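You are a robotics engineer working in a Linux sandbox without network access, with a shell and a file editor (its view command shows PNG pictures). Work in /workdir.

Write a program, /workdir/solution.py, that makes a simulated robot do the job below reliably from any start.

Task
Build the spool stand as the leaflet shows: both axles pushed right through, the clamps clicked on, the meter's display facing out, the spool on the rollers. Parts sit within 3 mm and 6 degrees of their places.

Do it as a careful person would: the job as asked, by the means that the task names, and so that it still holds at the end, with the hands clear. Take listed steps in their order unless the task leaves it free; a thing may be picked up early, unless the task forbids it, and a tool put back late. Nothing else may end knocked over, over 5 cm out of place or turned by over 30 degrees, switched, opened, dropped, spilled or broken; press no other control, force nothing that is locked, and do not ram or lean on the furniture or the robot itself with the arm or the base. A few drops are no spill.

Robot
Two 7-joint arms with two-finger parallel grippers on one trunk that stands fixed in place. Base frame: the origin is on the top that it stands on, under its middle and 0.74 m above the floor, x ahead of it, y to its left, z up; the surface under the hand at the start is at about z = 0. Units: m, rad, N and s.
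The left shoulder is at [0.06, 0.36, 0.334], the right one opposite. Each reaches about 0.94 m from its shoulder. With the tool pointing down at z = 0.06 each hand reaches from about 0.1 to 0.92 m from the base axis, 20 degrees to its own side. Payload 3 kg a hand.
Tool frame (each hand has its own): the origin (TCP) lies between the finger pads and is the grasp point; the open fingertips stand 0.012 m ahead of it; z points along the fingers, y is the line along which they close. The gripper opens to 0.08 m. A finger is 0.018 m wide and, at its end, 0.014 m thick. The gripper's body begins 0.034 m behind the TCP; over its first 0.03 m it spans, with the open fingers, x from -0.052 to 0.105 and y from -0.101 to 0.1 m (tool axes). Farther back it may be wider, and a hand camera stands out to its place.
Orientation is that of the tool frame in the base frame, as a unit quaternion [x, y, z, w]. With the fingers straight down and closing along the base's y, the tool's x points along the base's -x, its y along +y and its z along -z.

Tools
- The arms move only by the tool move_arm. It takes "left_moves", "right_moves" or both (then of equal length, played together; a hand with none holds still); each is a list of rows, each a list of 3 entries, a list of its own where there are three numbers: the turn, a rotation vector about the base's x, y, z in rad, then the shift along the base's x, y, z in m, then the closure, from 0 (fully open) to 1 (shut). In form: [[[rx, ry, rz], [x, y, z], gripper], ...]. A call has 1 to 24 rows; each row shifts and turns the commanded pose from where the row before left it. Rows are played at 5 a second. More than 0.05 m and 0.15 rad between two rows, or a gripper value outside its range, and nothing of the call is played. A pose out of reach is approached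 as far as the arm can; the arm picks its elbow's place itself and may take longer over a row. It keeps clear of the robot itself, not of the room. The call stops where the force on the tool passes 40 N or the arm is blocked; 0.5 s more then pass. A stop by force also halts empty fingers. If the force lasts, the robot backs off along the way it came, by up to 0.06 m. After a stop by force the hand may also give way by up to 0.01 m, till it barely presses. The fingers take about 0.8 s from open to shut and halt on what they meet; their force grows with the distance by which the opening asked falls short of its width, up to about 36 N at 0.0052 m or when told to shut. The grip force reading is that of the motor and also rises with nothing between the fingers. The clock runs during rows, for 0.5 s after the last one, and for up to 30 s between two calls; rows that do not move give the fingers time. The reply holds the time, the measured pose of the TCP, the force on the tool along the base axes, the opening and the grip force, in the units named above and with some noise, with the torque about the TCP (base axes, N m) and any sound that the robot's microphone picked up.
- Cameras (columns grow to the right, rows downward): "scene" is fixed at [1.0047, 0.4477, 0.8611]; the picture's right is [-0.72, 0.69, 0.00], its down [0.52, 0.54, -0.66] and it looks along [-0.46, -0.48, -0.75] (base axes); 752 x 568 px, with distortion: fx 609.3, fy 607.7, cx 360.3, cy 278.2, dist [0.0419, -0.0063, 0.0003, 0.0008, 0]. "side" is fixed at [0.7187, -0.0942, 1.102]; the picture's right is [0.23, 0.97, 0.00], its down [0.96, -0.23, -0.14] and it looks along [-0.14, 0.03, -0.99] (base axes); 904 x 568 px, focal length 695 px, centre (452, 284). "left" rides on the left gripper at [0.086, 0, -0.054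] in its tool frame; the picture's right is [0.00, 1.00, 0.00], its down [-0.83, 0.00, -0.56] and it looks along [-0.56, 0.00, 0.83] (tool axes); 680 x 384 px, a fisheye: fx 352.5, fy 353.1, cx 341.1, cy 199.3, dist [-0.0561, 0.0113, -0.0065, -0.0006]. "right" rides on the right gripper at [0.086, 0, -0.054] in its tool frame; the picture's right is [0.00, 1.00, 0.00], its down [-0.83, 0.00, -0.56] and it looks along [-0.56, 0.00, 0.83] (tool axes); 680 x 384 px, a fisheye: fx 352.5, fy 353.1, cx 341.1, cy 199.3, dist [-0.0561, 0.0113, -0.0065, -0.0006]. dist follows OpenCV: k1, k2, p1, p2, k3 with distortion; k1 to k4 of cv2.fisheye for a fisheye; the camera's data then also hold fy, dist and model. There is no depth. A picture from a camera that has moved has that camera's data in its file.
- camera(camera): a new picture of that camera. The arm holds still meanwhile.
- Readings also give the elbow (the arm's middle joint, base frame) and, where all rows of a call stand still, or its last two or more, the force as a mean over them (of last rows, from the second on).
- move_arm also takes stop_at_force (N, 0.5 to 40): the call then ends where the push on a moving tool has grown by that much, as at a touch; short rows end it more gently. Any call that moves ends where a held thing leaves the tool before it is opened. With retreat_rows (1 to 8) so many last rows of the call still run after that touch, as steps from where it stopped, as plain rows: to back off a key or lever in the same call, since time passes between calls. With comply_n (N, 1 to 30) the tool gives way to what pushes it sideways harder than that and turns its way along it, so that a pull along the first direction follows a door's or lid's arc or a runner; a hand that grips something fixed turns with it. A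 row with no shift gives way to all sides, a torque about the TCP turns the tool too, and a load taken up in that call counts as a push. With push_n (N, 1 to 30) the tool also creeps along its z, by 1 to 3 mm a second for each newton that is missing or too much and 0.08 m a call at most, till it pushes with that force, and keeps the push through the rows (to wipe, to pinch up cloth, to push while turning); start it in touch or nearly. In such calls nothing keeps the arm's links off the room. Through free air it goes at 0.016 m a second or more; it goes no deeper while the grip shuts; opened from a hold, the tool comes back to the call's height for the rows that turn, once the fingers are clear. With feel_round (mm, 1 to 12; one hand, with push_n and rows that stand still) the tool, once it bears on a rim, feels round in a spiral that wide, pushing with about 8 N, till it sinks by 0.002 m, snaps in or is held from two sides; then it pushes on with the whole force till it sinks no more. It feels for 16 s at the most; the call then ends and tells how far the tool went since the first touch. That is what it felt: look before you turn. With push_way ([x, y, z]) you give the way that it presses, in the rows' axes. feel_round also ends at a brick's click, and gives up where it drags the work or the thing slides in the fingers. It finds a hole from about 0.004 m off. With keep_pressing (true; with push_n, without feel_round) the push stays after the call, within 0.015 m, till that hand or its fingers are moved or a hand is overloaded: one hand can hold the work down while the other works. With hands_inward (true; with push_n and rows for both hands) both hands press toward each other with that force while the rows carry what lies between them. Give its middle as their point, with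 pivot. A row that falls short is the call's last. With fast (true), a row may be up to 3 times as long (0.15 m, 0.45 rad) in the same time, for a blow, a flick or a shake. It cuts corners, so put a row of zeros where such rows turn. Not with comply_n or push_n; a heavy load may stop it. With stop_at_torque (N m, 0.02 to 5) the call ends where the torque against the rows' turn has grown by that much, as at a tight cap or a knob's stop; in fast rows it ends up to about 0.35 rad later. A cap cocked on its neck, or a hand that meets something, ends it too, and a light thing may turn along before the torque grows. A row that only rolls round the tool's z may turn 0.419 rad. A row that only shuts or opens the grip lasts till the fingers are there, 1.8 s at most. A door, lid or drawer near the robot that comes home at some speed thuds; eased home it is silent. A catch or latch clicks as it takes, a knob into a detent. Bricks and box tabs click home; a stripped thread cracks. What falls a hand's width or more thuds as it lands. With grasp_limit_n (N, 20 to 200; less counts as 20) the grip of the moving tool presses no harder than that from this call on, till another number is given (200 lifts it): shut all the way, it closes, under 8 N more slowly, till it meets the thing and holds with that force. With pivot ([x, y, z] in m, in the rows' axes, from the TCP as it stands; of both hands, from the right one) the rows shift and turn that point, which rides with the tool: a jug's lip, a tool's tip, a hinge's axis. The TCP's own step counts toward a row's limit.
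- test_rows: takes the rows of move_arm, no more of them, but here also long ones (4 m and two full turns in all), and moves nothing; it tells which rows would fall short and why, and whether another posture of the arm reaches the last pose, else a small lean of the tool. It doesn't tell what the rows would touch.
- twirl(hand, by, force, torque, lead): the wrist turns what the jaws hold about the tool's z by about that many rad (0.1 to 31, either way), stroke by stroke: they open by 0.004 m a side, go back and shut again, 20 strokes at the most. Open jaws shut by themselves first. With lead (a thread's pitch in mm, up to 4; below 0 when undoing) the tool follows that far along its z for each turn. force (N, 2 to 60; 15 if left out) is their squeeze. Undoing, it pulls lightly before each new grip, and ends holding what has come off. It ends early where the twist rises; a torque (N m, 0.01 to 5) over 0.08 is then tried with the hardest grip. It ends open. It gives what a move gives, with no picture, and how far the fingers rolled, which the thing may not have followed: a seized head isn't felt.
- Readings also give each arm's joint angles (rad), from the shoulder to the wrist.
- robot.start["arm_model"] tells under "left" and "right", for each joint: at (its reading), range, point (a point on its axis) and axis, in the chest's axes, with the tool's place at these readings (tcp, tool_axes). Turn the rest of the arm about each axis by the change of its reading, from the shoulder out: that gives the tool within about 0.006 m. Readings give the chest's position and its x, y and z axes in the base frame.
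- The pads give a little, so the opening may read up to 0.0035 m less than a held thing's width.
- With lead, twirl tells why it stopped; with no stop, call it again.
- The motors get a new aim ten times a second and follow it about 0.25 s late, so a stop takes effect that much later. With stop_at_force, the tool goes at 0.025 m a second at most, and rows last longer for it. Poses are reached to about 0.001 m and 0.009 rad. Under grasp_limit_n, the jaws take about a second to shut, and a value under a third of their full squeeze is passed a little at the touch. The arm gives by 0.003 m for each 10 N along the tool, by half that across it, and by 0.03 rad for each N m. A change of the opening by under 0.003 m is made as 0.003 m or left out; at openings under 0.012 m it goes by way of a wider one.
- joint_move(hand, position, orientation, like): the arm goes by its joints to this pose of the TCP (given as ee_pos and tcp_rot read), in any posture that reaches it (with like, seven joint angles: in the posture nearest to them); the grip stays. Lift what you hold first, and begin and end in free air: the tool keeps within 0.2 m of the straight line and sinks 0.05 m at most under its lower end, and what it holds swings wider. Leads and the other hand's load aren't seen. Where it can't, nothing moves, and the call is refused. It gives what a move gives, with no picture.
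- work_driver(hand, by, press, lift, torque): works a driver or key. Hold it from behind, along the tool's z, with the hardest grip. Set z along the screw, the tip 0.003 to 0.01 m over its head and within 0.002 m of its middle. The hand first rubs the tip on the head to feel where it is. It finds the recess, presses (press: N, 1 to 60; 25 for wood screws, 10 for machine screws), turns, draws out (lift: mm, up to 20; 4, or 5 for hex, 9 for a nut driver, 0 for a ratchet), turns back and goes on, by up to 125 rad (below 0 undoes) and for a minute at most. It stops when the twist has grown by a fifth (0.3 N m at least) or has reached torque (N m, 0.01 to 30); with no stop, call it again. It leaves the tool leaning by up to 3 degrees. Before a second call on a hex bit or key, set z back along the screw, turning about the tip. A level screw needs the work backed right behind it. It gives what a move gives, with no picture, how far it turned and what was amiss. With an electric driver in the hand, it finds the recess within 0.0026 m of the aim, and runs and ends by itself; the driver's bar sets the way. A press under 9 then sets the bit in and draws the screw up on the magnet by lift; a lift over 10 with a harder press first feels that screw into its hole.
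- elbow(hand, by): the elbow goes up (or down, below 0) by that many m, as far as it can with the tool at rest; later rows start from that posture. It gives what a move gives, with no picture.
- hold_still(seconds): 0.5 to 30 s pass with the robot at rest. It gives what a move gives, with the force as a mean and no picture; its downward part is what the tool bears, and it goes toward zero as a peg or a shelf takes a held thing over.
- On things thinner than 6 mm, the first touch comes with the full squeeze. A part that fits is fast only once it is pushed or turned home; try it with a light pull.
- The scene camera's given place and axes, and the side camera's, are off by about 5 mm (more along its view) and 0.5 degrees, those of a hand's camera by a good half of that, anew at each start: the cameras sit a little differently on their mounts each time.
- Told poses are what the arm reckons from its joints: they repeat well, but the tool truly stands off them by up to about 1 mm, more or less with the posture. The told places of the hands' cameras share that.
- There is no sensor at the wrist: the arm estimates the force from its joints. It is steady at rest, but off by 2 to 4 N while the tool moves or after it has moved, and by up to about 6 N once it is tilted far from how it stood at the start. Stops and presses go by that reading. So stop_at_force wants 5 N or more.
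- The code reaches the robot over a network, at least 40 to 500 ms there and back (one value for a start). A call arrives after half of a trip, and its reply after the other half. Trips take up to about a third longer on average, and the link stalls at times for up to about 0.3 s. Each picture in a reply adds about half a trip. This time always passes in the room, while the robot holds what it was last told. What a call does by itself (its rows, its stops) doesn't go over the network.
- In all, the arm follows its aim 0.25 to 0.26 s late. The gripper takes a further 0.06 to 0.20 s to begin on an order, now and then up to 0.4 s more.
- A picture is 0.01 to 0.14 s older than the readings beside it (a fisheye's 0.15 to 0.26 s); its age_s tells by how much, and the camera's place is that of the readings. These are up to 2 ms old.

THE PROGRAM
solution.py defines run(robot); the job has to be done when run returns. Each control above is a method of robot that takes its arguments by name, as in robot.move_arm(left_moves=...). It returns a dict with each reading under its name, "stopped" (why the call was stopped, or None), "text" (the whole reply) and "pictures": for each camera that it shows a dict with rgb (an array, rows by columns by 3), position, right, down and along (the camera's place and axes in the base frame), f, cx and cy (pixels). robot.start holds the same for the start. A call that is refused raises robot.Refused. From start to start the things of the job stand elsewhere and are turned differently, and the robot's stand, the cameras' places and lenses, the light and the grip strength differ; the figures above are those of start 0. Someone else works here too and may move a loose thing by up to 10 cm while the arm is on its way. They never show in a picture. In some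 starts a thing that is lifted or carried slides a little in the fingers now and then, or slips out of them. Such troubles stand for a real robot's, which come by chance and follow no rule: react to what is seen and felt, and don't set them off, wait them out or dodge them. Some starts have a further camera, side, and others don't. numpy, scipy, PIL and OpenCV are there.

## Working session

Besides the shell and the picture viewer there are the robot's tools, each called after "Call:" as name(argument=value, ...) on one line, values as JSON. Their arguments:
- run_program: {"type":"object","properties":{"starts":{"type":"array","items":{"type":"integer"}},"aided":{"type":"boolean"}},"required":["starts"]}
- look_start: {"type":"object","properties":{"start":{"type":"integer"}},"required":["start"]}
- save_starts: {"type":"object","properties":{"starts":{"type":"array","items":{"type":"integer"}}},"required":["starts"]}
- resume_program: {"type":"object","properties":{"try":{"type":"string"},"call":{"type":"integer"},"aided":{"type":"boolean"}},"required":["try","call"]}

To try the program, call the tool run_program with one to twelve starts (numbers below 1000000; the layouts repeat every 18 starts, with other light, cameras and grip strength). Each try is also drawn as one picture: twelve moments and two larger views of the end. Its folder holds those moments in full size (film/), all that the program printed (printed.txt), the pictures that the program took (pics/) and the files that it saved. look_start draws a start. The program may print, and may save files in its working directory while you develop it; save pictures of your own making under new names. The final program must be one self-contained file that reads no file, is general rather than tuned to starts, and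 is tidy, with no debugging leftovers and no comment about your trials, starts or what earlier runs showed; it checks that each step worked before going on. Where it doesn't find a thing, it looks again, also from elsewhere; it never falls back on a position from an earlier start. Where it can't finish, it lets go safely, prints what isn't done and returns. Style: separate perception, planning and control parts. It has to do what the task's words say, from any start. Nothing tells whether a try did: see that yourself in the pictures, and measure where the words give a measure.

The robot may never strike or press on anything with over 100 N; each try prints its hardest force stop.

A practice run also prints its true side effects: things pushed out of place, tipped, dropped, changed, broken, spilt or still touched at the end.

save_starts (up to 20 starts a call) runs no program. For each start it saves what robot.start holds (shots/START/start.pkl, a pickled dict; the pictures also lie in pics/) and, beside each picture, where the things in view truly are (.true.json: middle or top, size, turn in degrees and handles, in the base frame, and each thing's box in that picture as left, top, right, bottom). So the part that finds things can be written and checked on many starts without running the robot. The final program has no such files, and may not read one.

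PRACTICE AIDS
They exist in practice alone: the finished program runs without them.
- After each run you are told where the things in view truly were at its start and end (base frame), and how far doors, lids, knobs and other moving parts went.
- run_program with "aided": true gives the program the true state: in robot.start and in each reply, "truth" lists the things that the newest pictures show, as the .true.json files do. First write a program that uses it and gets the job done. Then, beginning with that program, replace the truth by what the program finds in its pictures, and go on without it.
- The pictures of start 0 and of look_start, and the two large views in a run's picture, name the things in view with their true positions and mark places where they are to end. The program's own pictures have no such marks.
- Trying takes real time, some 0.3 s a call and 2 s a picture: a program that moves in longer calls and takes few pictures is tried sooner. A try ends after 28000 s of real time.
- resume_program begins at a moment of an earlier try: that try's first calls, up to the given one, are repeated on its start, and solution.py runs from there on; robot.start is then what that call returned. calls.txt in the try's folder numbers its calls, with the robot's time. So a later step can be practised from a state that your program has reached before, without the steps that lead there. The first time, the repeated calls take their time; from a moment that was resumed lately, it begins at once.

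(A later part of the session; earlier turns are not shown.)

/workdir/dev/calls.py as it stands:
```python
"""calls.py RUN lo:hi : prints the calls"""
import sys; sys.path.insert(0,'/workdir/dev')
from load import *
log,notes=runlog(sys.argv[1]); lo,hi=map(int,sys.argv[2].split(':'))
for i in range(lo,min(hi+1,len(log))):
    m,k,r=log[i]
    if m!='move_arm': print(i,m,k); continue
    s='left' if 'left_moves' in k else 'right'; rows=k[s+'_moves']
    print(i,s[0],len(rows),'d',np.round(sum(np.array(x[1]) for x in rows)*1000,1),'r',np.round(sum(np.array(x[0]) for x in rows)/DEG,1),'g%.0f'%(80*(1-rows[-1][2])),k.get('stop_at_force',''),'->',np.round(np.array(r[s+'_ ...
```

Call:
run_program(starts=[47,49,50,51,52,53,54,55,56,57,58,59], aided=true)

```text
start 47: the program ran to its end; ended at 1143 s after 479 calls; force stops 0; side effects: none; picture: runs/030_start47/film.png
truly, at the start (base frame, m): side cheek middle [0.55, -0.505, 0.027], turned 90.0 degrees; side cheek middle [0.55, -0.443, 0.027], turned 90.0 degrees; red bearing middle [0.589, -0.365, 0.019], turned 0.0 degrees; red bearing middle [0.589, -0.305, 0.019], turned 0.0 degrees; red bearing middle [0.519, -0.365, 0.019], turned 0.0 degrees; red bearing middle [0.519, -0.305, 0.019], turned 0.0 degrees; flanged roller middle [0.429, -0.335, 0.026], turned 0.0 degrees; knobbed axle middle [0.594, 0.122, 0.021], turned 0.0 degrees; flanged roller middle [0.359, -0.335, 0.026], turned 0.0 degrees; knobbed axle middle [0.534, 0.122, 0.021], turned 0.0 degrees; desiccant cartridge middle [0.57, -0.235, 0.022], turned 90.0 degrees; humidity meter middle [0.633, 0.249, 0.024], turned -145.0 degrees; filament guide middle [0.42, -0.235, 0.048], turned 90.0 degrees; sample spool middle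 [0.41, 0.22, 0.08], turned -140.0 degrees; bearing clamp middle [0.395, -0.505, 0.022], turned 90.0 degrees; bearing clamp middle [0.395, -0.443, 0.022], turned 90.0 degrees
truly, at the end (base frame, m): side cheek middle [0.5, -0.146, 0.036], turned 90.0 degrees; side cheek middle [0.5, -0.074, 0.036], turned 90.0 degrees; red bearing middle [0.54, -0.147, 0.052], turned 1.0 degrees; red bearing middle [0.54, -0.074, 0.052], turned 0.0 degrees; red bearing middle [0.459, -0.147, 0.052], turned -1.0 degrees; red bearing middle [0.459, -0.074, 0.052], turned 0.0 degrees; flanged roller middle [0.459, -0.11, 0.051], turned 0.0 degrees; knobbed axle middle [0.54, -0.106, 0.051], turned 2.0 degrees; flanged roller middle [0.54, -0.11, 0.051], turned -180.0 degrees; knobbed axle middle [0.459, -0.106, 0.051], turned -1.0 degrees; desiccant cartridge middle [0.5, -0.11, 0.032], turned 90.0 degrees; humidity meter middle [0.583, -0.11, 0.034], turned 90.0 degrees; filament guide middle [0.415, -0.11, 0.058], turned 90.0 degrees; sample spool middle [0.5, -0.11, 0.122], turned 1.0 degrees; bearing clamp middle [0.5, -0.146, 0.058], turned 90.0 degrees; bearing clamp middle [0.5, -0.074, 0.058], turned 90.0 degrees
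roller: the right hand missed the roller
roller: the roller does not sit in its place
meter: the meter slipped out of the hand
calls 479 pics 101 cpu 212

start 49: the program ran to its end; ended at 931 s after 411 calls; force stops 0; side effects: none; picture: runs/030_start49/film.png
truly, at the start (base frame, m): side cheek middle [0.55, -0.405, 0.027], turned 90.0 degrees; side cheek middle [0.55, -0.343, 0.027], turned 90.0 degrees; red bearing middle [0.589, -0.265, 0.019], turned 0.0 degrees; red bearing middle [0.589, -0.205, 0.019], turned 0.0 degrees; red bearing middle [0.519, -0.265, 0.019], turned 0.0 degrees; red bearing middle [0.519, -0.205, 0.019], turned 0.0 degrees; flanged roller middle [0.429, -0.235, 0.026], turned 0.0 degrees; knobbed axle middle [0.595, 0.221, 0.021], turned 0.0 degrees; flanged roller middle [0.359, -0.235, 0.026], turned 0.0 degrees; knobbed axle middle [0.535, 0.221, 0.021], turned 0.0 degrees; desiccant cartridge middle [0.57, -0.135, 0.022], turned 90.0 degrees; humidity meter middle [0.604, 0.371, 0.024], turned 31.0 degrees; filament guide middle [0.42, -0.135, 0.048], turned 90.0 degrees; sample spool middle [0.41, 0.32, 0.08], turned -141.0 degrees; bearing clamp middle [0.395, -0.405, 0.022], turned 90.0 degrees; bearing clamp middle [0.395, -0.343, 0.022], turned 90.0 degrees
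truly, at the end (base frame, m): side cheek middle [0.5, -0.046, 0.036], turned 90.0 degrees; side cheek middle [0.5, 0.026, 0.036], turned 90.0 degrees; red bearing middle [0.541, -0.047, 0.052], turned 0.0 degrees; red bearing middle [0.541, 0.026, 0.052], turned 0.0 degrees; red bearing middle [0.46, -0.046, 0.052], turned 0.0 degrees; red bearing middle [0.46, 0.026, 0.052], turned 0.0 degrees; flanged roller middle [0.46, -0.01, 0.051], turned 0.0 degrees; knobbed axle middle [0.541, -0.006, 0.051], turned -4.0 degrees; flanged roller middle [0.541, -0.01, 0.051], turned 0.0 degrees; knobbed axle middle [0.46, -0.006, 0.051], turned 0.0 degrees; desiccant cartridge middle [0.5, -0.01, 0.032], turned 90.0 degrees; humidity meter middle [0.583, -0.01, 0.034], turned 90.0 degrees; filament guide middle [0.415, -0.01, 0.058], turned 90.0 degrees; sample spool middle [0.5, -0.01, 0.122], turned 0.0 degrees; bearing clamp middle [0.5, -0.046, 0.058], turned 90.0 degrees; bearing clamp middle [0.5, 0.026, 0.058], turned 90.0 degrees
meter: the meter did not go in
calls 411 pics 94 cpu 178

start 50: the program ran to its end; ended at 844 s after 378 calls; force stops 0; side effects: none; picture: runs/030_start50/film.png
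truly, at the start (base frame, m): side cheek middle [0.55, -0.405, 0.027], turned 90.0 degrees; side cheek middle [0.55, -0.343, 0.027], turned 90.0 degrees; red bearing middle [0.589, -0.265, 0.019], turned 0.0 degrees; red bearing middle [0.589, -0.205, 0.019], turned 0.0 degrees; red bearing middle [0.519, -0.265, 0.019], turned 0.0 degrees; red bearing middle [0.519, -0.205, 0.019], turned 0.0 degrees; flanged roller middle [0.429, -0.235, 0.026], turned 0.0 degrees; knobbed axle middle [0.594, 0.222, 0.021], turned 0.0 degrees; flanged roller middle [0.359, -0.235, 0.026], turned 0.0 degrees; knobbed axle middle [0.534, 0.222, 0.021], turned 0.0 degrees; desiccant cartridge middle [0.57, -0.135, 0.022], turned 90.0 degrees; humidity meter middle [0.568, 0.476, 0.016], turned 154.0 degrees; filament guide middle [0.42, -0.135, 0.048], turned 90.0 degrees; sample spool middle [0.41, 0.32, 0.08], turned -149.0 degrees; bearing clamp middle [0.395, -0.405, 0.022], turned 90.0 degrees; bearing clamp middle [0.395, -0.343, 0.022], turned 90.0 degrees
truly, at the end (base frame, m): side cheek middle [0.5, -0.046, 0.036], turned 90.0 degrees; side cheek middle [0.5, 0.026, 0.036], turned 90.0 degrees; red bearing middle [0.54, -0.046, 0.052], turned -1.0 degrees; red bearing middle [0.541, 0.026, 0.052], turned -1.0 degrees; red bearing middle [0.459, -0.046, 0.052], turned 0.0 degrees; red bearing middle [0.46, 0.026, 0.052], turned 0.0 degrees; flanged roller middle [0.459, -0.01, 0.051], turned -1.0 degrees; knobbed axle middle [0.541, -0.006, 0.051], turned 1.0 degrees; flanged roller middle [0.541, -0.01, 0.051], turned 0.0 degrees; knobbed axle middle [0.46, -0.006, 0.051], turned -1.0 degrees; desiccant cartridge middle [0.5, -0.01, 0.032], turned 90.0 degrees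; humidity meter middle [0.583, -0.01, 0.034], turned 90.0 degrees; filament guide middle [0.415, -0.01, 0.058], turned 90.0 degrees; sample spool middle [0.5, -0.01, 0.122], turned 1.0 degrees; bearing clamp middle [0.5, -0.046, 0.058], turned 90.0 degrees; bearing clamp middle [0.5, 0.026, 0.058], turned 90.0 degrees
calls 378 pics 91 cpu 176

start 51: the program ran to its end; ended at 1057 s after 516 calls; force stops 0; side effects: none; picture: runs/030_start51/film.png
truly, at the start (base frame, m): side cheek middle [0.55, -0.455, 0.027], turned 90.0 degrees; side cheek middle [0.55, -0.393, 0.027], turned 90.0 degrees; red bearing middle [0.589, -0.315, 0.019], turned 0.0 degrees; red bearing middle [0.589, -0.255, 0.019], turned 0.0 degrees; red bearing middle [0.519, -0.315, 0.019], turned 0.0 degrees; red bearing middle [0.519, -0.255, 0.019], turned 0.0 degrees; flanged roller middle [0.429, -0.285, 0.026], turned 0.0 degrees; knobbed axle middle [0.594, 0.172, 0.021], turned 0.0 degrees; flanged roller middle [0.359, -0.285, 0.026], turned 0.0 degrees; knobbed axle middle [0.534, 0.172, 0.021], turned 0.0 degrees; desiccant cartridge middle [0.57, -0.185, 0.022], turned 90.0 degrees; humidity meter middle [0.579, 0.346, 0.024], turned 37.0 degrees; filament guide middle [0.42, -0.185, 0.048], turned 90.0 degrees; sample spool middle [0.41, 0.27, 0.08], turned -142.0 degrees; bearing clamp middle [0.395, -0.455, 0.022], turned 90.0 degrees; bearing clamp middle [0.395, -0.393, 0.022], turned 90.0 degrees
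truly, at the end (base frame, m): side cheek middle [0.5, -0.096, 0.036], turned 90.0 degrees; side cheek middle [0.5, -0.024, 0.036], turned 90.0 degrees; red bearing middle [0.54, -0.096, 0.052], turned 0.0 degrees; red bearing middle [0.54, -0.024, 0.052], turned 0.0 degrees; red bearing middle [0.46, -0.096, 0.052], turned 0.0 degrees; red bearing middle [0.46, -0.024, 0.052], turned 0.0 degrees; flanged roller middle [0.459, -0.059, 0.051], turned 0.0 degrees; knobbed axle middle [0.541, -0.056, 0.051], turned -180.0 degrees; flanged roller middle [0.541, -0.06, 0.051], turned 0.0 degrees; knobbed axle middle [0.46, -0.056, 0.051], turned 0.0 degrees; desiccant cartridge middle [0.5, -0.06, 0.032], turned 90.0 degrees; humidity meter middle [0.583, -0.06, 0.034], turned -90.0 degrees; filament guide middle [0.415, -0.06, 0.058], turned 90.0 degrees; sample spool middle [0.5, -0.059, 0.122], turned 0.0 degrees; bearing clamp middle [0.5, -0.096, 0.058], turned 90.0 degrees; bearing clamp middle [0.5, -0.024, 0.058], turned 90.0 degrees
cartridge: the cartridge did not go in
calls 516 pics 111 cpu 203

start 52: the program ran to its end; ended at 1492 s after 587 calls; force stops 1, the hardest at 40 N; side effects: none; picture: runs/030_start52/film.png
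truly, at the start (base frame, m): side cheek middle [0.816, -0.215, 0.027], turned -145.0 degrees; side cheek middle [0.702, -0.207, 0.027], turned 135.0 degrees; red bearing middle [0.675, -0.124, 0.019], turned 45.0 degrees; red bearing middle [0.632, -0.082, 0.019], turned 45.0 degrees; red bearing middle [0.625, -0.174, 0.019], turned 45.0 degrees; red bearing middle [0.583, -0.131, 0.019], turned 45.0 degrees; flanged roller middle [0.54, -0.216, 0.026], turned 45.0 degrees; knobbed axle middle [0.334, 0.224, 0.021], turned 45.0 degrees; flanged roller middle [0.491, -0.266, 0.026], turned 45.0 degrees; knobbed axle middle [0.292, 0.181, 0.021], turned 45.0 degrees; desiccant cartridge middle [0.569, -0.046, 0.022], turned 135.0 degrees; humidity meter middle [0.298, 0.359, 0.007], turned 139.0 degrees; filament guide middle [0.463, -0.152, 0.048], turned 135.0 degrees; sample spool middle [0.134, 0.163, 0.08], turned -89.0 degrees; bearing clamp middle [0.637, -0.36, 0.022], turned 135.0 degrees; bearing clamp middle [0.593, -0.317, 0.022], turned 135.0 degrees
truly, at the end (base frame, m): side cheek middle [0.457, -0.033, 0.037], turned 135.0 degrees; side cheek middle [0.406, 0.018, 0.037], turned 135.0 degrees; red bearing middle [0.485, -0.005, 0.052], turned 45.0 degrees; red bearing middle [0.435, 0.047, 0.052], turned 45.0 degrees; red bearing middle [0.429, -0.061, 0.052], turned 45.0 degrees; red bearing middle [0.378, -0.01, 0.052], turned 45.0 degrees; flanged roller middle [0.403, -0.035, 0.051], turned 44.0 degrees; knobbed axle middle [0.457, 0.024, 0.051], turned 44.0 degrees; flanged roller middle [0.46, 0.021, 0.051], turned 45.0 degrees; knobbed axle middle [0.401, -0.033, 0.051], turned 45.0 degrees; desiccant cartridge middle [0.432, -0.007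, 0.032], turned 135.0 degrees; humidity meter middle [0.49, 0.052, 0.034], turned 135.0 degrees; filament guide middle [0.372, -0.068, 0.058], turned 135.0 degrees; sample spool middle [0.134, 0.163, 0.08], turned -141.0 degrees; bearing clamp middle [0.457, -0.033, 0.058], turned 135.0 degrees; bearing clamp middle [0.406, 0.018, 0.058], turned 135.0 degrees
cheek: the cheek slipped out of the hand
axle: the axle slipped out of the hand
meter: the meter is not where it was
meter: the meter has slid in the hand
spool: the right arm fell short
spool: the right arm was stopped in row 5 (right hand): the force on the tool passed its limit at 40 N (the readings are from after the stop); the commanded pose is now the measured one
Stopped: the spool could not be put in. Not done: spool
calls 587 pics 126 cpu 434

start 53: the program ran to its end; ended at 988 s after 426 calls; force stops 0; side effects: none; picture: runs/030_start53/film.png
truly, at the start (base frame, m): side cheek middle [0.55, -0.405, 0.027], turned 90.0 degrees; side cheek middle [0.55, -0.343, 0.027], turned 90.0 degrees; red bearing middle [0.589, -0.265, 0.019], turned 0.0 degrees; red bearing middle [0.589, -0.205, 0.019], turned 0.0 degrees; red bearing middle [0.519, -0.265, 0.019], turned 0.0 degrees; red bearing middle [0.519, -0.205, 0.019], turned 0.0 degrees; flanged roller middle [0.429, -0.235, 0.026], turned 0.0 degrees; knobbed axle middle [0.595, 0.221, 0.021], turned 0.0 degrees; flanged roller middle [0.359, -0.235, 0.026], turned 0.0 degrees; knobbed axle middle [0.535, 0.221, 0.021], turned 0.0 degrees; desiccant cartridge middle [0.57, -0.135, 0.022], turned 90.0 degrees; humidity meter middle [0.525, 0.488, 0.016], turned -99.0 degrees; filament guide middle [0.42, -0.135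, 0.048], turned 90.0 degrees; sample spool middle [0.41, 0.32, 0.08], turned -149.0 degrees; bearing clamp middle [0.395, -0.405, 0.022], turned 90.0 degrees; bearing clamp middle [0.395, -0.343, 0.022], turned 90.0 degrees
truly, at the end (base frame, m): side cheek middle [0.5, -0.047, 0.036], turned 90.0 degrees; side cheek middle [0.5, 0.026, 0.036], turned 90.0 degrees; red bearing middle [0.541, -0.047, 0.052], turned 1.0 degrees; red bearing middle [0.54, 0.025, 0.052], turned 0.0 degrees; red bearing middle [0.46, -0.047, 0.052], turned 0.0 degrees; red bearing middle [0.46, 0.025, 0.052], turned 0.0 degrees; flanged roller middle [0.459, -0.011, 0.051], turned 0.0 degrees; knobbed axle middle [0.541, -0.007, 0.051], turned 0.0 degrees; flanged roller middle [0.541, -0.011, 0.051], turned 0.0 degrees; knobbed axle middle [0.46, -0.007, 0.051], turned 0.0 degrees; desiccant cartridge middle [0.5, -0.01, 0.032], turned 90.0 degrees; humidity meter middle [0.583, -0.01, 0.034], turned 89.0 degrees; filament guide middle [0.415, -0.011, 0.058], turned 90.0 degrees; sample spool middle [0.5, -0.01, 0.122], turned 0.0 degrees; bearing clamp middle [0.5, -0.047, 0.058], turned 91.0 degrees; bearing clamp middle [0.5, 0.026, 0.058], turned 90.0 degrees
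axle: the axle did not go in
clamp: the right hand missed the clamp
calls 426 pics 92 cpu 185

start 54: the program ran to its end; ended at 918 s after 452 calls; force stops 0; side effects: none; picture: runs/030_start54/film.png
truly, at the start (base frame, m): side cheek middle [0.55, -0.405, 0.027], turned 90.0 degrees; side cheek middle [0.55, -0.343, 0.027], turned 90.0 degrees; red bearing middle [0.589, -0.265, 0.019], turned 0.0 degrees; red bearing middle [0.589, -0.205, 0.019], turned 0.0 degrees; red bearing middle [0.519, -0.265, 0.019], turned 0.0 degrees; red bearing middle [0.519, -0.205, 0.019], turned 0.0 degrees; flanged roller middle [0.429, -0.235, 0.026], turned 0.0 degrees; knobbed axle middle [0.594, 0.222, 0.021], turned 0.0 degrees; flanged roller middle [0.359, -0.235, 0.026], turned 0.0 degrees; knobbed axle middle [0.534, 0.222, 0.021], turned 0.0 degrees; desiccant cartridge middle [0.57, -0.135, 0.022], turned 90.0 degrees; humidity meter middle [0.553, 0.408, 0.024], turned 125.0 degrees; filament guide middle [0.42, -0.135, 0.048], turned 90.0 degrees; sample spool middle [0.41, 0.32, 0.08], turned -142.0 degrees; bearing clamp middle [0.395, -0.405, 0.022], turned 90.0 degrees; bearing clamp middle [0.395, -0.343, 0.022], turned 90.0 degrees
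truly, at the end (base frame, m): side cheek middle [0.5, -0.046, 0.036], turned 90.0 degrees; side cheek middle [0.5, 0.026, 0.036], turned 90.0 degrees; red bearing middle [0.54, -0.047, 0.052], turned 0.0 degrees; red bearing middle [0.541, 0.026, 0.052], turned 1.0 degrees; red bearing middle [0.46, -0.046, 0.052], turned 0.0 degrees; red bearing middle [0.46, 0.026, 0.052], turned 0.0 degrees; flanged roller middle [0.46, -0.01, 0.051], turned -1.0 degrees; knobbed axle middle [0.541, -0.006, 0.051], turned 0.0 degrees; flanged roller middle [0.541, -0.01, 0.051], turned 0.0 degrees; knobbed axle middle [0.46, -0.006, 0.051], turned -1.0 degrees; desiccant cartridge middle [0.5, -0.01, 0.032], turned 90.0 degrees; humidity meter middle [0.583, -0.01, 0.034], turned 90.0 degrees; filament guide middle [0.415, -0.01, 0.058], turned 90.0 degrees; sample spool middle [0.5, -0.009, 0.122], turned 0.0 degrees; bearing clamp middle [0.5, -0.046, 0.058], turned 90.0 degrees; bearing clamp middle [0.5, 0.026, 0.058], turned 90.0 degrees
cartridge: the cartridge is not where it was
clamp: the right hand missed the clamp
meter: the meter did not go in
calls 452 pics 100 cpu 196

start 55: the program ran to its end; ended at 842 s after 424 calls; force stops 0; side effects: none; picture: runs/030_start55/film.png
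truly, at the start (base frame, m): side cheek middle [0.55, -0.405, 0.027], turned 90.0 degrees; side cheek middle [0.55, -0.343, 0.027], turned 90.0 degrees; red bearing middle [0.589, -0.265, 0.019], turned 0.0 degrees; red bearing middle [0.589, -0.205, 0.019], turned 0.0 degrees; red bearing middle [0.519, -0.265, 0.019], turned 0.0 degrees; red bearing middle [0.519, -0.205, 0.019], turned 0.0 degrees; flanged roller middle [0.429, -0.235, 0.026], turned 0.0 degrees; knobbed axle middle [0.594, 0.222, 0.021], turned 0.0 degrees; flanged roller middle [0.359, -0.235, 0.026], turned 0.0 degrees; knobbed axle middle [0.534, 0.222, 0.021], turned 0.0 degrees; desiccant cartridge middle [0.57, -0.135, 0.022], turned 90.0 degrees; humidity meter middle [0.638, 0.439, 0.022], turned 65.0 degrees; filament guide middle [0.42, -0.135, 0.048], turned 90.0 degrees; sample spool middle [0.41, 0.32, 0.08], turned -137.0 degrees; bearing clamp middle [0.395, -0.405, 0.022], turned 90.0 degrees; bearing clamp middle [0.395, -0.343, 0.022], turned 90.0 degrees
truly, at the end (base frame, m): side cheek middle [0.5, -0.046, 0.036], turned 90.0 degrees; side cheek middle [0.5, 0.026, 0.036], turned 90.0 degrees; red bearing middle [0.54, -0.046, 0.052], turned 1.0 degrees; red bearing middle [0.54, 0.026, 0.052], turned 0.0 degrees; red bearing middle [0.46, -0.046, 0.052], turned 0.0 degrees; red bearing middle [0.459, 0.026, 0.052], turned -1.0 degrees; flanged roller middle [0.459, -0.009, 0.051], turned 0.0 degrees; knobbed axle middle [0.54, -0.005, 0.051], turned 0.0 degrees; flanged roller middle [0.541, -0.01, 0.051], turned 0.0 degrees; knobbed axle middle [0.459, -0.005, 0.051], turned 0.0 degrees; desiccant cartridge middle [0.5, -0.01, 0.032], turned 90.0 degrees; humidity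 meter middle [0.583, -0.01, 0.034], turned 91.0 degrees; filament guide middle [0.415, -0.01, 0.058], turned 90.0 degrees; sample spool middle [0.5, -0.008, 0.122], turned 0.0 degrees; bearing clamp middle [0.5, -0.046, 0.058], turned 90.0 degrees; bearing clamp middle [0.5, 0.026, 0.058], turned 90.0 degrees
calls 424 pics 90 cpu 174

start 56: the program ran to its end; ended at 746 s after 407 calls; force stops 0; side effects: none; picture: runs/030_start56/film.png
truly, at the start (base frame, m): side cheek middle [0.55, -0.405, 0.027], turned 90.0 degrees; side cheek middle [0.55, -0.343, 0.027], turned 90.0 degrees; red bearing middle [0.589, -0.265, 0.019], turned 0.0 degrees; red bearing middle [0.589, -0.205, 0.019], turned 0.0 degrees; red bearing middle [0.519, -0.265, 0.019], turned 0.0 degrees; red bearing middle [0.519, -0.205, 0.019], turned 0.0 degrees; flanged roller middle [0.429, -0.235, 0.026], turned 0.0 degrees; knobbed axle middle [0.594, 0.222, 0.021], turned 0.0 degrees; flanged roller middle [0.359, -0.235, 0.026], turned 0.0 degrees; knobbed axle middle [0.534, 0.222, 0.021], turned 0.0 degrees; desiccant cartridge middle [0.57, -0.135, 0.022], turned 90.0 degrees; humidity meter middle [0.602, 0.447, 0.021], turned -90.0 degrees; filament guide middle [0.42, -0.135, 0.048], turned 90.0 degrees; sample spool middle [0.41, 0.32, 0.08], turned -144.0 degrees; bearing clamp middle [0.395, -0.405, 0.022], turned 90.0 degrees; bearing clamp middle [0.395, -0.343, 0.022], turned 90.0 degrees
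truly, at the end (base frame, m): side cheek middle [0.5, -0.046, 0.037], turned 90.0 degrees; side cheek middle [0.5, 0.026, 0.037], turned 90.0 degrees; red bearing middle [0.589, -0.265, 0.019], turned 0.0 degrees; red bearing middle [0.555, 0.111, 0.019], turned 0.0 degrees; red bearing middle [0.519, -0.265, 0.019], turned 0.0 degrees; red bearing middle [0.46, 0.026, 0.052], turned 0.0 degrees; flanged roller middle [0.429, -0.235, 0.026], turned 0.0 degrees; knobbed axle middle [0.594, 0.221, 0.021], turned 0.0 degrees; flanged roller middle [0.359, -0.235, 0.026], turned 0.0 degrees; knobbed axle middle [0.534, 0.221, 0.021], turned 0.0 degrees; desiccant cartridge middle [0.5, -0.01, 0.032], turned 90.0 degrees; humidity meter middle [0.602, 0.447, 0.021], turned -90.0 degrees; filament guide middle [0.42, -0.135, 0.048], turned 90.0 degrees; sample spool middle [0.41, 0.32, 0.08], turned -112.0 degrees; bearing clamp middle [0.395, -0.405, 0.022], turned 90.0 degrees; bearing clamp middle [0.395, -0.343, 0.022], turned 90.0 degrees
cartridge: the cartridge did not go in
cheek: the cheek does not sit in its place
cheek: the cheek slipped out of the hand
bearing: the bearing does not sit in its place
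bearing: the left hand missed the bearing
bearing: the bearing is not where it was
bearing: the bearing did not go in
Stopped: the bearing could not be put in. Not done: bearing, bearing, bearing, bearing, roller, roller, axle, axle, clamp, clamp, guide, meter, spool
calls 407 pics 73 cpu 146

start 57: the program ran to its end; ended at 1230 s after 535 calls; force stops 0; side effects: none; picture: runs/030_start57/film.png
truly, at the start (base frame, m): side cheek middle [0.55, -0.405, 0.027], turned 90.0 degrees; side cheek middle [0.55, -0.343, 0.027], turned 90.0 degrees; red bearing middle [0.589, -0.265, 0.019], turned 0.0 degrees; red bearing middle [0.589, -0.205, 0.019], turned 0.0 degrees; red bearing middle [0.519, -0.265, 0.019], turned 0.0 degrees; red bearing middle [0.519, -0.205, 0.019], turned 0.0 degrees; flanged roller middle [0.429, -0.235, 0.026], turned 0.0 degrees; knobbed axle middle [0.594, 0.222, 0.021], turned 0.0 degrees; flanged roller middle [0.359, -0.235, 0.026], turned 0.0 degrees; knobbed axle middle [0.534, 0.222, 0.021], turned 0.0 degrees; desiccant cartridge middle [0.57, -0.135, 0.022], turned 90.0 degrees; humidity meter middle [0.612, 0.458, 0.007], turned -136.0 degrees; filament guide middle [0.42, -0.135, 0.048], turned 90.0 degrees; sample spool middle [0.41, 0.32, 0.08], turned -134.0 degrees; bearing clamp middle [0.395, -0.405, 0.022], turned 90.0 degrees; bearing clamp middle [0.395, -0.343, 0.022], turned 90.0 degrees
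truly, at the end (base frame, m): side cheek middle [0.5, -0.046, 0.036], turned 90.0 degrees; side cheek middle [0.5, 0.026, 0.036], turned 90.0 degrees; red bearing middle [0.541, -0.046, 0.052], turned 0.0 degrees; red bearing middle [0.54, 0.026, 0.052], turned 0.0 degrees; red bearing middle [0.46, -0.047, 0.052], turned 0.0 degrees; red bearing middle [0.46, 0.026, 0.052], turned 0.0 degrees; flanged roller middle [0.46, -0.011, 0.051], turned -180.0 degrees; knobbed axle middle [0.541, -0.006, 0.051], turned 0.0 degrees; flanged roller middle [0.541, -0.01, 0.051], turned 0.0 degrees; knobbed axle middle [0.46, -0.006, 0.051], turned 0.0 degrees; desiccant cartridge middle [0.5, -0.01, 0.032], turned 90.0 degrees; humidity meter middle [0.583, -0.01, 0.034], turned 91.0 degrees; filament guide middle [0.415, -0.01, 0.058], turned 90.0 degrees; sample spool middle [0.5, -0.01, 0.122], turned 0.0 degrees; bearing clamp middle [0.5, -0.046, 0.058], turned 90.0 degrees; bearing clamp middle [0.5, 0.026, 0.058], turned 90.0 degrees
axle: the axle did not go in
meter: the meter did not go in
calls 535 pics 100 cpu 237

start 58: the program ran to its end; ended at 1073 s after 473 calls; force stops 0; side effects: none; picture: runs/030_start58/film.png
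truly, at the start (base frame, m): side cheek middle [0.55, -0.405, 0.027], turned 90.0 degrees; side cheek middle [0.55, -0.343, 0.027], turned 90.0 degrees; red bearing middle [0.589, -0.265, 0.019], turned 0.0 degrees; red bearing middle [0.589, -0.205, 0.019], turned 0.0 degrees; red bearing middle [0.519, -0.265, 0.019], turned 0.0 degrees; red bearing middle [0.519, -0.205, 0.019], turned 0.0 degrees; flanged roller middle [0.429, -0.235, 0.026], turned 0.0 degrees; knobbed axle middle [0.594, 0.222, 0.021], turned 0.0 degrees; flanged roller middle [0.359, -0.235, 0.026], turned 0.0 degrees; knobbed axle middle [0.534, 0.222, 0.021], turned 0.0 degrees; desiccant cartridge middle [0.57, -0.135, 0.022], turned 90.0 degrees; humidity meter middle [0.609, 0.412, 0.024], turned -4.0 degrees; filament guide middle [0.42, -0.135, 0.048], turned 90.0 degrees; sample spool middle [0.41, 0.32, 0.08], turned -140.0 degrees; bearing clamp middle [0.395, -0.405, 0.022], turned 90.0 degrees; bearing clamp middle [0.395, -0.343, 0.022], turned 90.0 degrees
truly, at the end (base frame, m): side cheek middle [0.5, -0.046, 0.036], turned 90.0 degrees; side cheek middle [0.5, 0.026, 0.036], turned 90.0 degrees; red bearing middle [0.54, -0.046, 0.052], turned 0.0 degrees; red bearing middle [0.54, 0.026, 0.052], turned -1.0 degrees; red bearing middle [0.46, -0.046, 0.052], turned 0.0 degrees; red bearing middle [0.46, 0.026, 0.052], turned 0.0 degrees; flanged roller middle [0.459, -0.01, 0.051], turned 0.0 degrees; knobbed axle middle [0.54, -0.006, 0.051], turned 0.0 degrees; flanged roller middle [0.541, -0.009, 0.051], turned 0.0 degrees; knobbed axle middle [0.46, -0.006, 0.051], turned 0.0 degrees; desiccant cartridge middle [0.501, -0.01, 0.032], turned 90.0 degrees; humidity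 meter middle [0.583, -0.01, 0.034], turned 90.0 degrees; filament guide middle [0.415, -0.01, 0.058], turned 90.0 degrees; sample spool middle [0.5, -0.009, 0.122], turned 0.0 degrees; bearing clamp middle [0.5, -0.046, 0.058], turned 90.0 degrees; bearing clamp middle [0.5, 0.026, 0.058], turned 90.0 degrees
axle: the axle slipped out of the hand
calls 473 pics 104 cpu 269

start 59: the program ran to its end; ended at 931 s after 451 calls; force stops 0; side effects: none; picture: runs/030_start59/film.png
truly, at the start (base frame, m): side cheek middle [0.55, -0.455, 0.027], turned 90.0 degrees; side cheek middle [0.55, -0.393, 0.027], turned 90.0 degrees; red bearing middle [0.589, -0.315, 0.019], turned 0.0 degrees; red bearing middle [0.589, -0.255, 0.019], turned 0.0 degrees; red bearing middle [0.519, -0.315, 0.019], turned 0.0 degrees; red bearing middle [0.519, -0.255, 0.019], turned 0.0 degrees; flanged roller middle [0.429, -0.285, 0.026], turned 0.0 degrees; knobbed axle middle [0.594, 0.172, 0.021], turned 0.0 degrees; flanged roller middle [0.359, -0.285, 0.026], turned 0.0 degrees; knobbed axle middle [0.534, 0.172, 0.021], turned 0.0 degrees; desiccant cartridge middle [0.57, -0.185, 0.022], turned 90.0 degrees; humidity meter middle [0.618, 0.302, 0.024], turned 173.0 degrees; filament guide middle [0.42, -0.185, 0.048], turned 90.0 degrees; sample spool middle [0.41, 0.27, 0.08], turned -140.0 degrees; bearing clamp middle [0.395, -0.455, 0.022], turned 90.0 degrees; bearing clamp middle [0.395, -0.393, 0.022], turned 90.0 degrees
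truly, at the end (base frame, m): side cheek middle [0.501, -0.096, 0.036], turned 90.0 degrees; side cheek middle [0.5, -0.024, 0.036], turned 90.0 degrees; red bearing middle [0.541, -0.096, 0.052], turned 1.0 degrees; red bearing middle [0.541, -0.024, 0.052], turned 0.0 degrees; red bearing middle [0.46, -0.096, 0.052], turned -1.0 degrees; red bearing middle [0.46, -0.024, 0.052], turned 0.0 degrees; flanged roller middle [0.46, -0.06, 0.051], turned 0.0 degrees; knobbed axle middle [0.541, -0.056, 0.051], turned 0.0 degrees; flanged roller middle [0.541, -0.061, 0.051], turned 1.0 degrees; knobbed axle middle [0.46, -0.055, 0.051], turned -1.0 degrees; desiccant cartridge middle [0.501, -0.06, 0.032], turned 90.0 degrees; humidity meter middle [0.583, -0.06, 0.034], turned 90.0 degrees; filament guide middle [0.415, -0.06, 0.058], turned 90.0 degrees; sample spool middle [0.5, -0.06, 0.122], turned 1.0 degrees; bearing clamp middle [0.501, -0.096, 0.058], turned 90.0 degrees; bearing clamp middle [0.5, -0.024, 0.058], turned 90.0 degrees
cartridge: the cartridge did not go in
calls 451 pics 93 cpu 176
```

```bash
cd /workdir; export OMP_NUM_THREADS=1; python dev/story.py 030_start51 14 | cut -c1-130; python dev/notes.py 030_start51 display found | grep meter | cut -c1-150; echo; python dev/story.py 030_start56 1 2 3 4 | cut -c1-120
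```

```text
   393 confirm meter 1.00 0.90 T[579 346  24] y37 t0 e[ 1.2  0.1 -0.1]
   395 confirm meter 0.85 0.67 T[579 346  24] y37 t0 e[1.4 0.7 0. ]
   397 confirm meter 1.00 0.92 T[579 346  24] y37 t0 e[ 1.3 -0.2 -0.1]
   399 confirm meter 0.79 0.85 T[579 346  24] y37 t0 e[ 2.2 -1.1 -1.7]
   404 grip l X14 spot(0, 0, 22) pose[ -0.   0.  17.  -0.  -0. -90.]
   407 held meter 3.00  T[ 501 -201  121] y30 t31 e[3.  3.2 5.8]
   407 held meter 0.00  T[ 501 -201  121] y30 t31 e[3.3 3.3 5.9]
   416 held meter 0.00  T[496  74 162] y49 t64 e[ 5.6  4.9 -1.1]
   425 held meter 0.00  T[495  78 162] y-29 t75 e[ 6.6  0.4 -1.7]
   434 held meter 0.00  T[495  77 120] y-24 t70 e[ 7.   1.2 -0. ]
   442 held meter 0.00  T[503  71 117] y151 t63 e[1.1 5.8 4.3]
   451 held meter 0.00  T[501  74 115] y-119 t69 e[2.1 3.1 6.7]
   460 held meter 0.00  T[506  75 115] y-179 t43 e[-1.2  3.6  6.8]
   472 confirm meter 0.82 0.83 T[447  74  24] y150 t0 e[ 0.1  0.8 -0. ]
   474 confirm meter 0.87 0.31 T[447  74  24] y150 t0 e[ 0.7 -1.4 -0. ]
   478 grip l Y48 spot(0, 0, 22) pose[ -1.   0.  26.   0. 180.   0.]
   481 held meter 1.00  T[585 -58  55] y-90 t0 e[ 0.5  0.1 -0.9]
   485 push 0.6 [3.  1.1 3. ]
   486 held meter 0.00  T[583 -60  36] y-90 t2 e[ 1.3  0.  -0.8]
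   486 misfit [0.9 0.6 0.5]
   489 seated meter 0.91  T[583 -60  34] y-90 t0 e[ 0.9 -0.2 -0.4]
   489 misfit [-0.5  0.3  1.4]
19 found meter  0.55 None err [-1.5 -1.3  1.7]
393 display meter  0.14 (0.00 -0.10 0.00 0.14) err [ 1.2  0.1 -0.1]
395 display meter  0.00 (-0.41 0.00 0.00 0.00) err [1.4 0.7 0. ]
397 display meter  0.14 (0.00 -0.08 0.00 0.14) err [ 1.3 -0.2 -0.1]
410 display meter  0.10 (0.10 0.00 -0.25 0.00) err [3.3 3.3 6.9]
420 display meter  0.00 (-1.31 0.00 -0.02 0.00) err [ 5.6  4.9 -1.1]
429 display meter  0.18 (0.00 0.00 0.18 0.00) err [ 6.6  0.4 -1.7]
437 display meter  0.27 (0.08 0.00 0.27 0.00) err [ 7.   1.2 -0. ]
446 display meter  0.00 (0.00 0.00 0.00 -0.04) err [1.1 5.8 4.3]
455 display meter  0.08 (0.00 0.00 0.00 0.08) err [2.1 3.1 6.7]
463 display meter  0.94 (0.00 -1.25 0.00 0.94) err [0.8 1.6 8.8]
472 display meter  0.00 (0.00 0.00 0.00 0.00) err [ 0.1  0.8 -0. ]

   51 confirm cheek 0.90 0.95 T[ 550 -343   27] y90 t0 e[-0.5  0.1 -0.6]
   54 confirm cheek 0.76 0.94 T[ 550 -343   27] y90 t0 e[-0.5  0.1 -0.5]
   58 grip r Y12 spot(40, 0, 29) pose[ 41.   0.  37.   0. 180.   0.]
   60 held cheek 0.00  T[500  26  63] y90 t1 e[0.  0.1 0.4]
   62 push 8.9 [ 0.3 -0.3  0.5]
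   67 push 0.6 [0.1 2.8 0.8]
   68 held cheek 0.00  T[500  26  37] y90 t1 e[-0.9 -0.2  1.4]
   68 misfit [1.9 0.8 0.7]
   71 seated cheek 0.67  T[500  26  37] y90 t0 e[-1.5 -0.4  2.6]
   71 misfit [3.1 1.9 2.5]
   71 trouble the cheek does not sit in its place
   73 confirm cheek 0.88 0.91 T[500  26  37] y90 t0 e[-0.3 -0.2 -0.9]
   73 misfit [-0.3  0.1  0.4]
   75 confirm cheek 0.83 0.96 T[ 550 -405   27] y90 t0 e[-0.7  0.4 -0.5]
   78 confirm cheek 0.74 0.97 T[ 550 -405   27] y90 t0 e[-0.5  0.2 -0.5]
   82 trouble the cheek slipped out of the hand
   94 found cheek 0.66  T[ 552 -405   30] y90 t4 e[-0.5  1.   0.3]
   96 confirm cheek 0.77 0.99 T[ 552 -405   30] y90 t4 e[-1.3  2.1 -3.4]
   98 confirm cheek 0.78 0.90 T[ 552 -405   30] y90 t4 e[-0.8  0.5  0.6]
   103 grip r Y12 spot(40, 0, 29) pose[ 40.   0.  37.   0. 180.   0.]
   105 held cheek 0.00  T[501 -46  60] y90 t0 e[ 0.1 -0.3  0.9]
   112 push 0.8 [0.  0.3 0.5]
   113 held cheek 0.00  T[500 -46  37] y90 t0 e[-0.9  0.1  1.2]
   113 misfit [2.  0.9 0.7]
   116 seated cheek 0.68  T[500 -46  37] y90 t0 e[-0.7  0.   0. ]
   116 misfit [0.7 0.6 0.7]
   119 confirm bearing 0.73 0.68 T[ 519 -205   19] y0 t90 e[-0.5 -0.4 -0.1]
   121 confirm bearing 0.99 0.83 T[ 519 -205   19] y0 t90 e[-0.4 -0.2 -0. ]
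   126 grip r Y7 spot(0, 0, 0) pose[  -0.    0.   13.   -0. -180.   -0.]
   128 held bearing 0.00  T[460  26  80] y-7 t91 e[-0.  -0.3  0.7]
   135 push 0.1 [ 0.7 -0.9  0.2]
   136 held bearing 0.00  T[460  27  55] y-7 t91 e[-0.6  0.2  1.1]
   136 misfit [4.3 1.6 0.2]
   139 seated bearing 0.94  T[460  26  52] y0 t90 e[-3.3 -0.1  3. ]
   139 misfit [3.1 2.7 1.9]
   139 trouble the bearing does not sit in its place
   141 confirm bearing 0.70 0.67 T[460  26  52] y0 t90 e[-0.5 -1.5  1.6]
   141 misfit [1.7 1.5 6.8]
   144 confirm bearing 0.82 0.87 T[460  26  52] y0 t90 e[-0.1  0.1  0.3]
   150 trouble the left hand missed the bearing
   153 confirm bearing 0.61 -0.05 T[460  26  52] y0 t90 e[-0.7  4.3  4.6]
   153 trouble the bearing is not where it was
   223 found bearing 0.29  T[460  26  52] y0 t90 e[-112.9  306.8  -31. ]
   225 confirm bearing 0.76 0.67 T[ 589 -205   19] y0 t90 e[-0.7 -1.  -0.1]
   227 confirm bearing 0.94 0.66 T[ 589 -205   19] y0 t90 e[-2.6  0.  -0. ]
   231 grip r Y7 spot(0, 0, 0) pose[ -0.   0.  13. 180.  -0.  -0.]
   233 held bearing 0.00  T[462  26  82] y-6 t91 e[-2.1  0.1 -0.6]
   237 push 16.7 [0.4 0.8 3.6]
   241 push 16.7 [0.6 0.2 3.4]
   245 push 16.6 [0.2 0.2 4.2]
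   252 push 16.8 [0.8 0.3 2.6]
   257 push 17.0 [0.2 0.2 3. ]
   259 trouble the bearing did not go in
   261 held bearing 3.00  T[461  26  82] y-8 t91 e[-1.6 -0.1  1.2]
   263 push 19.3 [ 0.1 -0.1  3.2]
   267 push 19.2 [-0.4  0.3  4.3]
   272 push 19.5 [ 0. -1.  5.]
   278 push 19.1 [0.1 1.  5.1]
   284 push 19.2 [1.7 0.8 4.9]
   286 trouble the bearing did not go in
   294 confirm bearing 0.66 0.58 T[439 131  19] y-179 t90 e[-0.8 -0.3 -0. ]
   297 confirm bearing 1.00 0.79 T[439 131  19] y-179 t90 e[ 0.9 -0.2  0.1]
   303 grip l Y7 spot(0, 0, 0) pose[ -3.   0.  14. 178.   0.  23.]
   305 held bearing 0.00  T[461  19  82] y-3 t90 e[ 2.  -0.1 -0.7]
   310 push 17.1 [ 0.7 -0.1  2.9]
   315 push 17.2 [ 0.1 -1.4  2.9]
   319 push 17.0 [1.  0.1 2. ]
   323 push 17.0 [-1.5 -1.   2.7]
   329 push 17.0 [-0.6 -1.3  2.3]
   331 trouble the bearing did not go in
   333 held bearing 0.00  T[457  26  82] y4 t89 e[ 2.3  0.4 -0.5]
   336 push 17.0 [0.2 1.3 2.7]
   340 push 17.1 [-0.2 -0.6  3.7]
   345 push 16.8 [ 2.  -1.7  2.4]
   350 push 17.0 [ 1.1 -0.3  3.3]
   354 push 17.0 [ 1.  -1.1  3.5]
   356 trouble the bearing did not go in
   364 confirm bearing 0.67 0.62 T[394 174  19] y-45 t90 e[-1.9  0.9 -0. ]
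   366 confirm bearing 0.86 0.62 T[394 174  19] y-45 t90 e[-1.5  1.3 -0.1]
   371 grip l Y7 spot(0, 0, 0) pose[ -4.   0.  13. 178.   0.  24.]
   373 held bearing 1.00  T[462  25  83] y-4 t91 e[-1.   0.4  1.9]
   378 push 19.4 [ 1.5 -1.2  3. ]
   383 push 19.4 [1.4 0.5 3.7]
   389 push 19.2 [ 2.4 -1.   3.2]
   394 push 19.0 [ 1.8 -0.2  4.4]
   399 push 19.2 [ 1.9 -0.7  5.5]
   401 trouble the bearing did not go in
```

```bash
cd /workdir; export OMP_NUM_THREADS=1; python dev/story.py 030_start52 15 | cut -c1-150; python dev/calls.py 030_start52 540:587 | cut -c1-170
```

```text
   512 confirm spool 0.89 0.88 T[134 163  80] y-48 t90 e[ 1.1 -0.7 -0.3]
   514 trouble the right arm fell short
   516 confirm spool 0.91 0.89 T[134 163  80] y-48 t90 e[ 0.6 -0.8 -0.3]
   519 trouble the right arm fell short
   521 confirm spool 0.92 0.88 T[134 163  80] y-48 t90 e[ 0.  -0.5 -0.2]
   524 trouble the right arm fell short
   526 confirm spool 0.93 0.88 T[134 163  80] y-48 t90 e[ 0.2 -0.5 -0.2]
   529 trouble the right arm fell short
   531 confirm spool 0.92 0.88 T[134 163  80] y-48 t90 e[ 0.6 -1.1 -0.2]
   533 trouble the right arm fell short
   535 confirm spool 0.93 0.88 T[134 163  80] y-48 t90 e[ 0.5 -0.7 -0.2]
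   538 trouble the right arm fell short
   541 confirm spool 0.91 0.89 T[134 163  80] y-48 t90 e[ 0.7 -0.9 -0.2]
   544 trouble the right arm fell short
   546 confirm spool 0.93 0.87 T[134 163  80] y-48 t90 e[ 0.4 -0.8 -0.2]
   549 trouble the right arm was stopped in row 5 (right hand): the force on the tool passed its limit at 40 N (the readings are from after the stop);
   551 confirm spool 0.90 0.86 T[134 163  80] y-146 t90 e[ 0.4 -1.1 -0.3]
   554 trouble the right arm fell short
   556 confirm spool 0.88 0.88 T[134 163  80] y-146 t90 e[ 0.5 -1.  -0.3]
   558 trouble the right arm fell short
   560 confirm spool 0.90 0.88 T[134 163  80] y-146 t90 e[ 0.4 -0.9 -0.3]
   562 trouble the right arm fell short
   566 trouble the right arm fell short
   574 confirm spool 0.81 0.81 T[134 163  80] y-141 t90 e[ 2.  -2.3 -0.2]
   578 trouble the right arm fell short
   582 confirm spool 0.93 0.87 T[134 163  80] y-141 t90 e[ 0.5 -0.4 -0.2]
   585 trouble the right arm fell short
540 elbow {'hand': 'right', 'by': 0.3}
541 camera {'camera': 'right'}
542 r 24 d [ -54.3  106.1 -141.8] r [-6.5 31.8 72.9] g54  -> [192.8 190.3 305.8] F [1.8, 0.9, 1.8] w54.2  
543 r 1 d [0 0 0] r [0. 0. 0.] g54  -> [192.9 190.1 305.7] F [1.8, 0.9, 1.8] w54.2  
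544 r 3 d [ 34.8 -32.8  14.6] r [0. 0. 0.] g54  -> [192.9 190.1 305.7] F [1.8, 0.9, 1.7] w54.2  
545 r 17 d [ 44. -87. -17.] r [ 17.4 -31.9 -56.9] g54  -> [236.5 103.5 289.8] F [2.1, -0.3, 0.8] w54.2  
546 camera {'camera': 'right'}
547 r 24 d [-85.1  76.4  55.6] r [-41.   -9.1 -99.7] g54  -> [166.7 165.7 290.6] F [0.4, -1.4, 3.7] w54.2  
548 r 6 d [   0.     0.  -172.8] r [-0.  0. -0.] g54  -> [167.1 167.2 155.5] F [3.8, 0.9, 6.2] w54.2 stopped in row 5 (right hand): the force 
549 r 3 d [ 31.4 -23.8  30.7] r [0. 0. 0.] g54  -> [198.3 143.3 184.9] F [1.9, -1.8, 2.4] w54.2  
550 r 16 d [ -5.2 -83.5 102.5] r [20.6 -5.8 57.9] g54  -> [192.9  59.2 287.1] F [2.5, 0.9, 1.5] w54.2  
551 camera {'camera': 'right'}
552 r 24 d [  -1.4  160.8 -121.5] r [-90.4  23.3 -42.3] g50  -> [191.  199.2 300.7] F [2.2, -0.2, 2.5] w50.2  
553 r 3 d [  0.   0. -40.] r [ 0. -0.  0.] g50  -> [191.  199.2 260.2] F [0.6, 0.9, 3.5] w50.2  
554 r 3 d [ 32.7 -32.   20.2] r [0. 0. 0.] g50  -> [223.7 167.4 280.7] F [1.3, -0.2, 3.0] w50.2  
555 r 18 d [ 12.9 -64.3   8.2] r [71.8 -7.  83.3] g50  -> [236.7 103.2 288.4] F [1.9, 0.0, 0.6] w50.2  
556 camera {'camera': 'right'}
557 r 22 d [ -84.6   76.4 -117.2] r [-3.   4.1 74.7] g54  -> [152.3 180.1 368.7] F [0.1, -0.5, 2.6] w54.2  
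558 r 3 d [ 39.6 -30.2   4.7] r [0. 0. 0.] g54  -> [192.1 149.6 373.1] F [0.6, -1.0, 1.4] w54.2  
559 r 14 d [ 44.8 -46.9 -84.7] r [  6.    0.9 -74.7] g54  -> [237.  102.8 288.2] F [1.0, -0.7, 0.7] w54.2  
560 camera {'camera': 'right'}
561 r 24 d [ -44.1  117.2 -161.5] r [-5.7 46.6 71.8] g54  -> [199.7 201.  289.3] F [0.8, -0.1, 4.7] w54.2  
562 r 3 d [ 32.9 -33.7  16.7] r [0. 0. 0.] g54  -> [200.7 200.8 289.5] F [0.8, -0.2, 5.5] w54.2  
563 r 17 d [ 36.  -97.7  -0.8] r [ 18.1 -45.2 -52.5] g54  -> [201.7 200.4 292.2] F [2.5, 0.8, 4.0] w54.2 stopped in row 1 (right hand): the arm w 
564 r 3 d [ 32.9 -33.9  16.4] r [0. 0. 0.] g54  -> [203.3 199.3 293.4] F [1.5, -0.9, 3.6] w54.2  
565 r 24 d [ 184.5 -399.5   24.4] r [ -45.5  -64.8 -101.3] g54  -> [204.  198.1 295.8] F [3.4, -1.6, 3.2] w54.2 stopped in row 2 (right hand): the arm w 
566 r 3 d [ 32.9 -34.   16.1] r [0. 0. 0.] g54  -> [204.1 198.2 296.2] F [3.1, -1.5, 3.4] w54.2  
567 r 24 d [  -8.4 -109.5   -5.6] r [ 44.6 -85.4 -23.9] g54  -> [204.1 198.2 296.2] F [3.0, -1.4, 3.5] w54.2  
568 r 13 d [ -2.2 -28.8  -1.9] r [ 23.6  26.9 -21.5] g54  -> [201.6 169.2 293.6] F [3.5, 2.0, 1.7] w54.2  
569 r 3 d [ 35.1 -31.1  17.3] r [0. 0. 0.] g54  -> [237.2 137.7 311.3] F [5.1, 1.2, 2.4] w54.2  
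570 r 24 d [ 121.7 -269.     9.5] r [-99.4 -80.8 -38.7] g54  -> [ 359.7 -131.4  320.4] F [0.2, -2.6, 1.9] w54.2  
571 r 24 d [ 121.7 -269.     9.5] r [ 19.6 -58.6 -86.8] g54  -> [ 481.7 -400.1  329.8] F [0.3, 0.6, -0.2] w54.2  
572 elbow {'hand': 'right', 'by': 0.3}
573 l 19 d [-239.9 -318.9  -43.6] r [ 10.7  42.4 -31.2] g66  -> [239.8 100.3 286.4] F [1.7, 0.9, 2.9] w66.4  
574 camera {'camera': 'left'}
575 l 17 d [239.9 318.9  43.6] r [-10.8 -42.1  31.5] g66  -> [480.4 420.7 330.7] F [-0.6, 0.3, 1.2] w66.4  
576 r 24 d [-236.9  512.5    0. ] r [ 3.4 40.6 55.7] g70  -> [244.3 113.4 330.6] F [4.5, 1.0, 3.9] w70.2  
577 r 14 d [ -49.4  106.8 -202.7] r [-21.7  -3.9  18.9] g70  -> [220.7 162.6 330.1] F [2.5, 0.4, 3.5] w70.2  
578 r 3 d [ 35.3 -33.2  12.5] r [0. 0. 0.] g70  -> [256.5 129.1 342.7] F [2.2, 0.1, 3.5] w70.2  
579 r 24 d [-52.5 -66.1 -49.8] r [ 33.9  -5.7 -77.4] g70  -> [203.9  62.  292.4] F [3.3, 1.1, -0.7] w70.2  
580 r 5 d [-6.6 -8.3 -6.2] r [-7.9 10.2 -9.3] g70  -> [197.5  53.7 286. ] F [2.8, 1.3, 0.6] w70.2  
581 elbow {'hand': 'right', 'by': 0.3}
582 camera {'camera': 'right'}
583 r 24 d [-14.3 148.2 116.5] r [ 20.  -14.6  97.7] g50  -> [185.1 190.8 310. ] F [3.1, 0.7, 3.5] w50.2  
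584 r 9 d [  -0.6    6.7 -256. ] r [-0.7 -3.5  5.5] g50  -> [185.  190.8 309.7] F [3.1, 0.7, 3.6] w50.2  
585 r 3 d [ 35.5 -32.4  13.8] r [0. 0. 0.] g50  -> [220.2 157.9 324.1] F [1.0, 0.2, 3.4] w50.2  
586 r 24 d [ 239.6 -515.4    6. ] r [ 14.  -58.3 -24.4] g50  -> [ 460.2 -357.9  331.3] F [0.6, 0.4, 1.0] w50.2  
587 r 2 d [ 20.  -43.    0.5] r [0.5 3.9 2.3] g50  -> [ 480.8 -400.9  331.6] F [0.5, 0.3, 0.8] w50.2  
```

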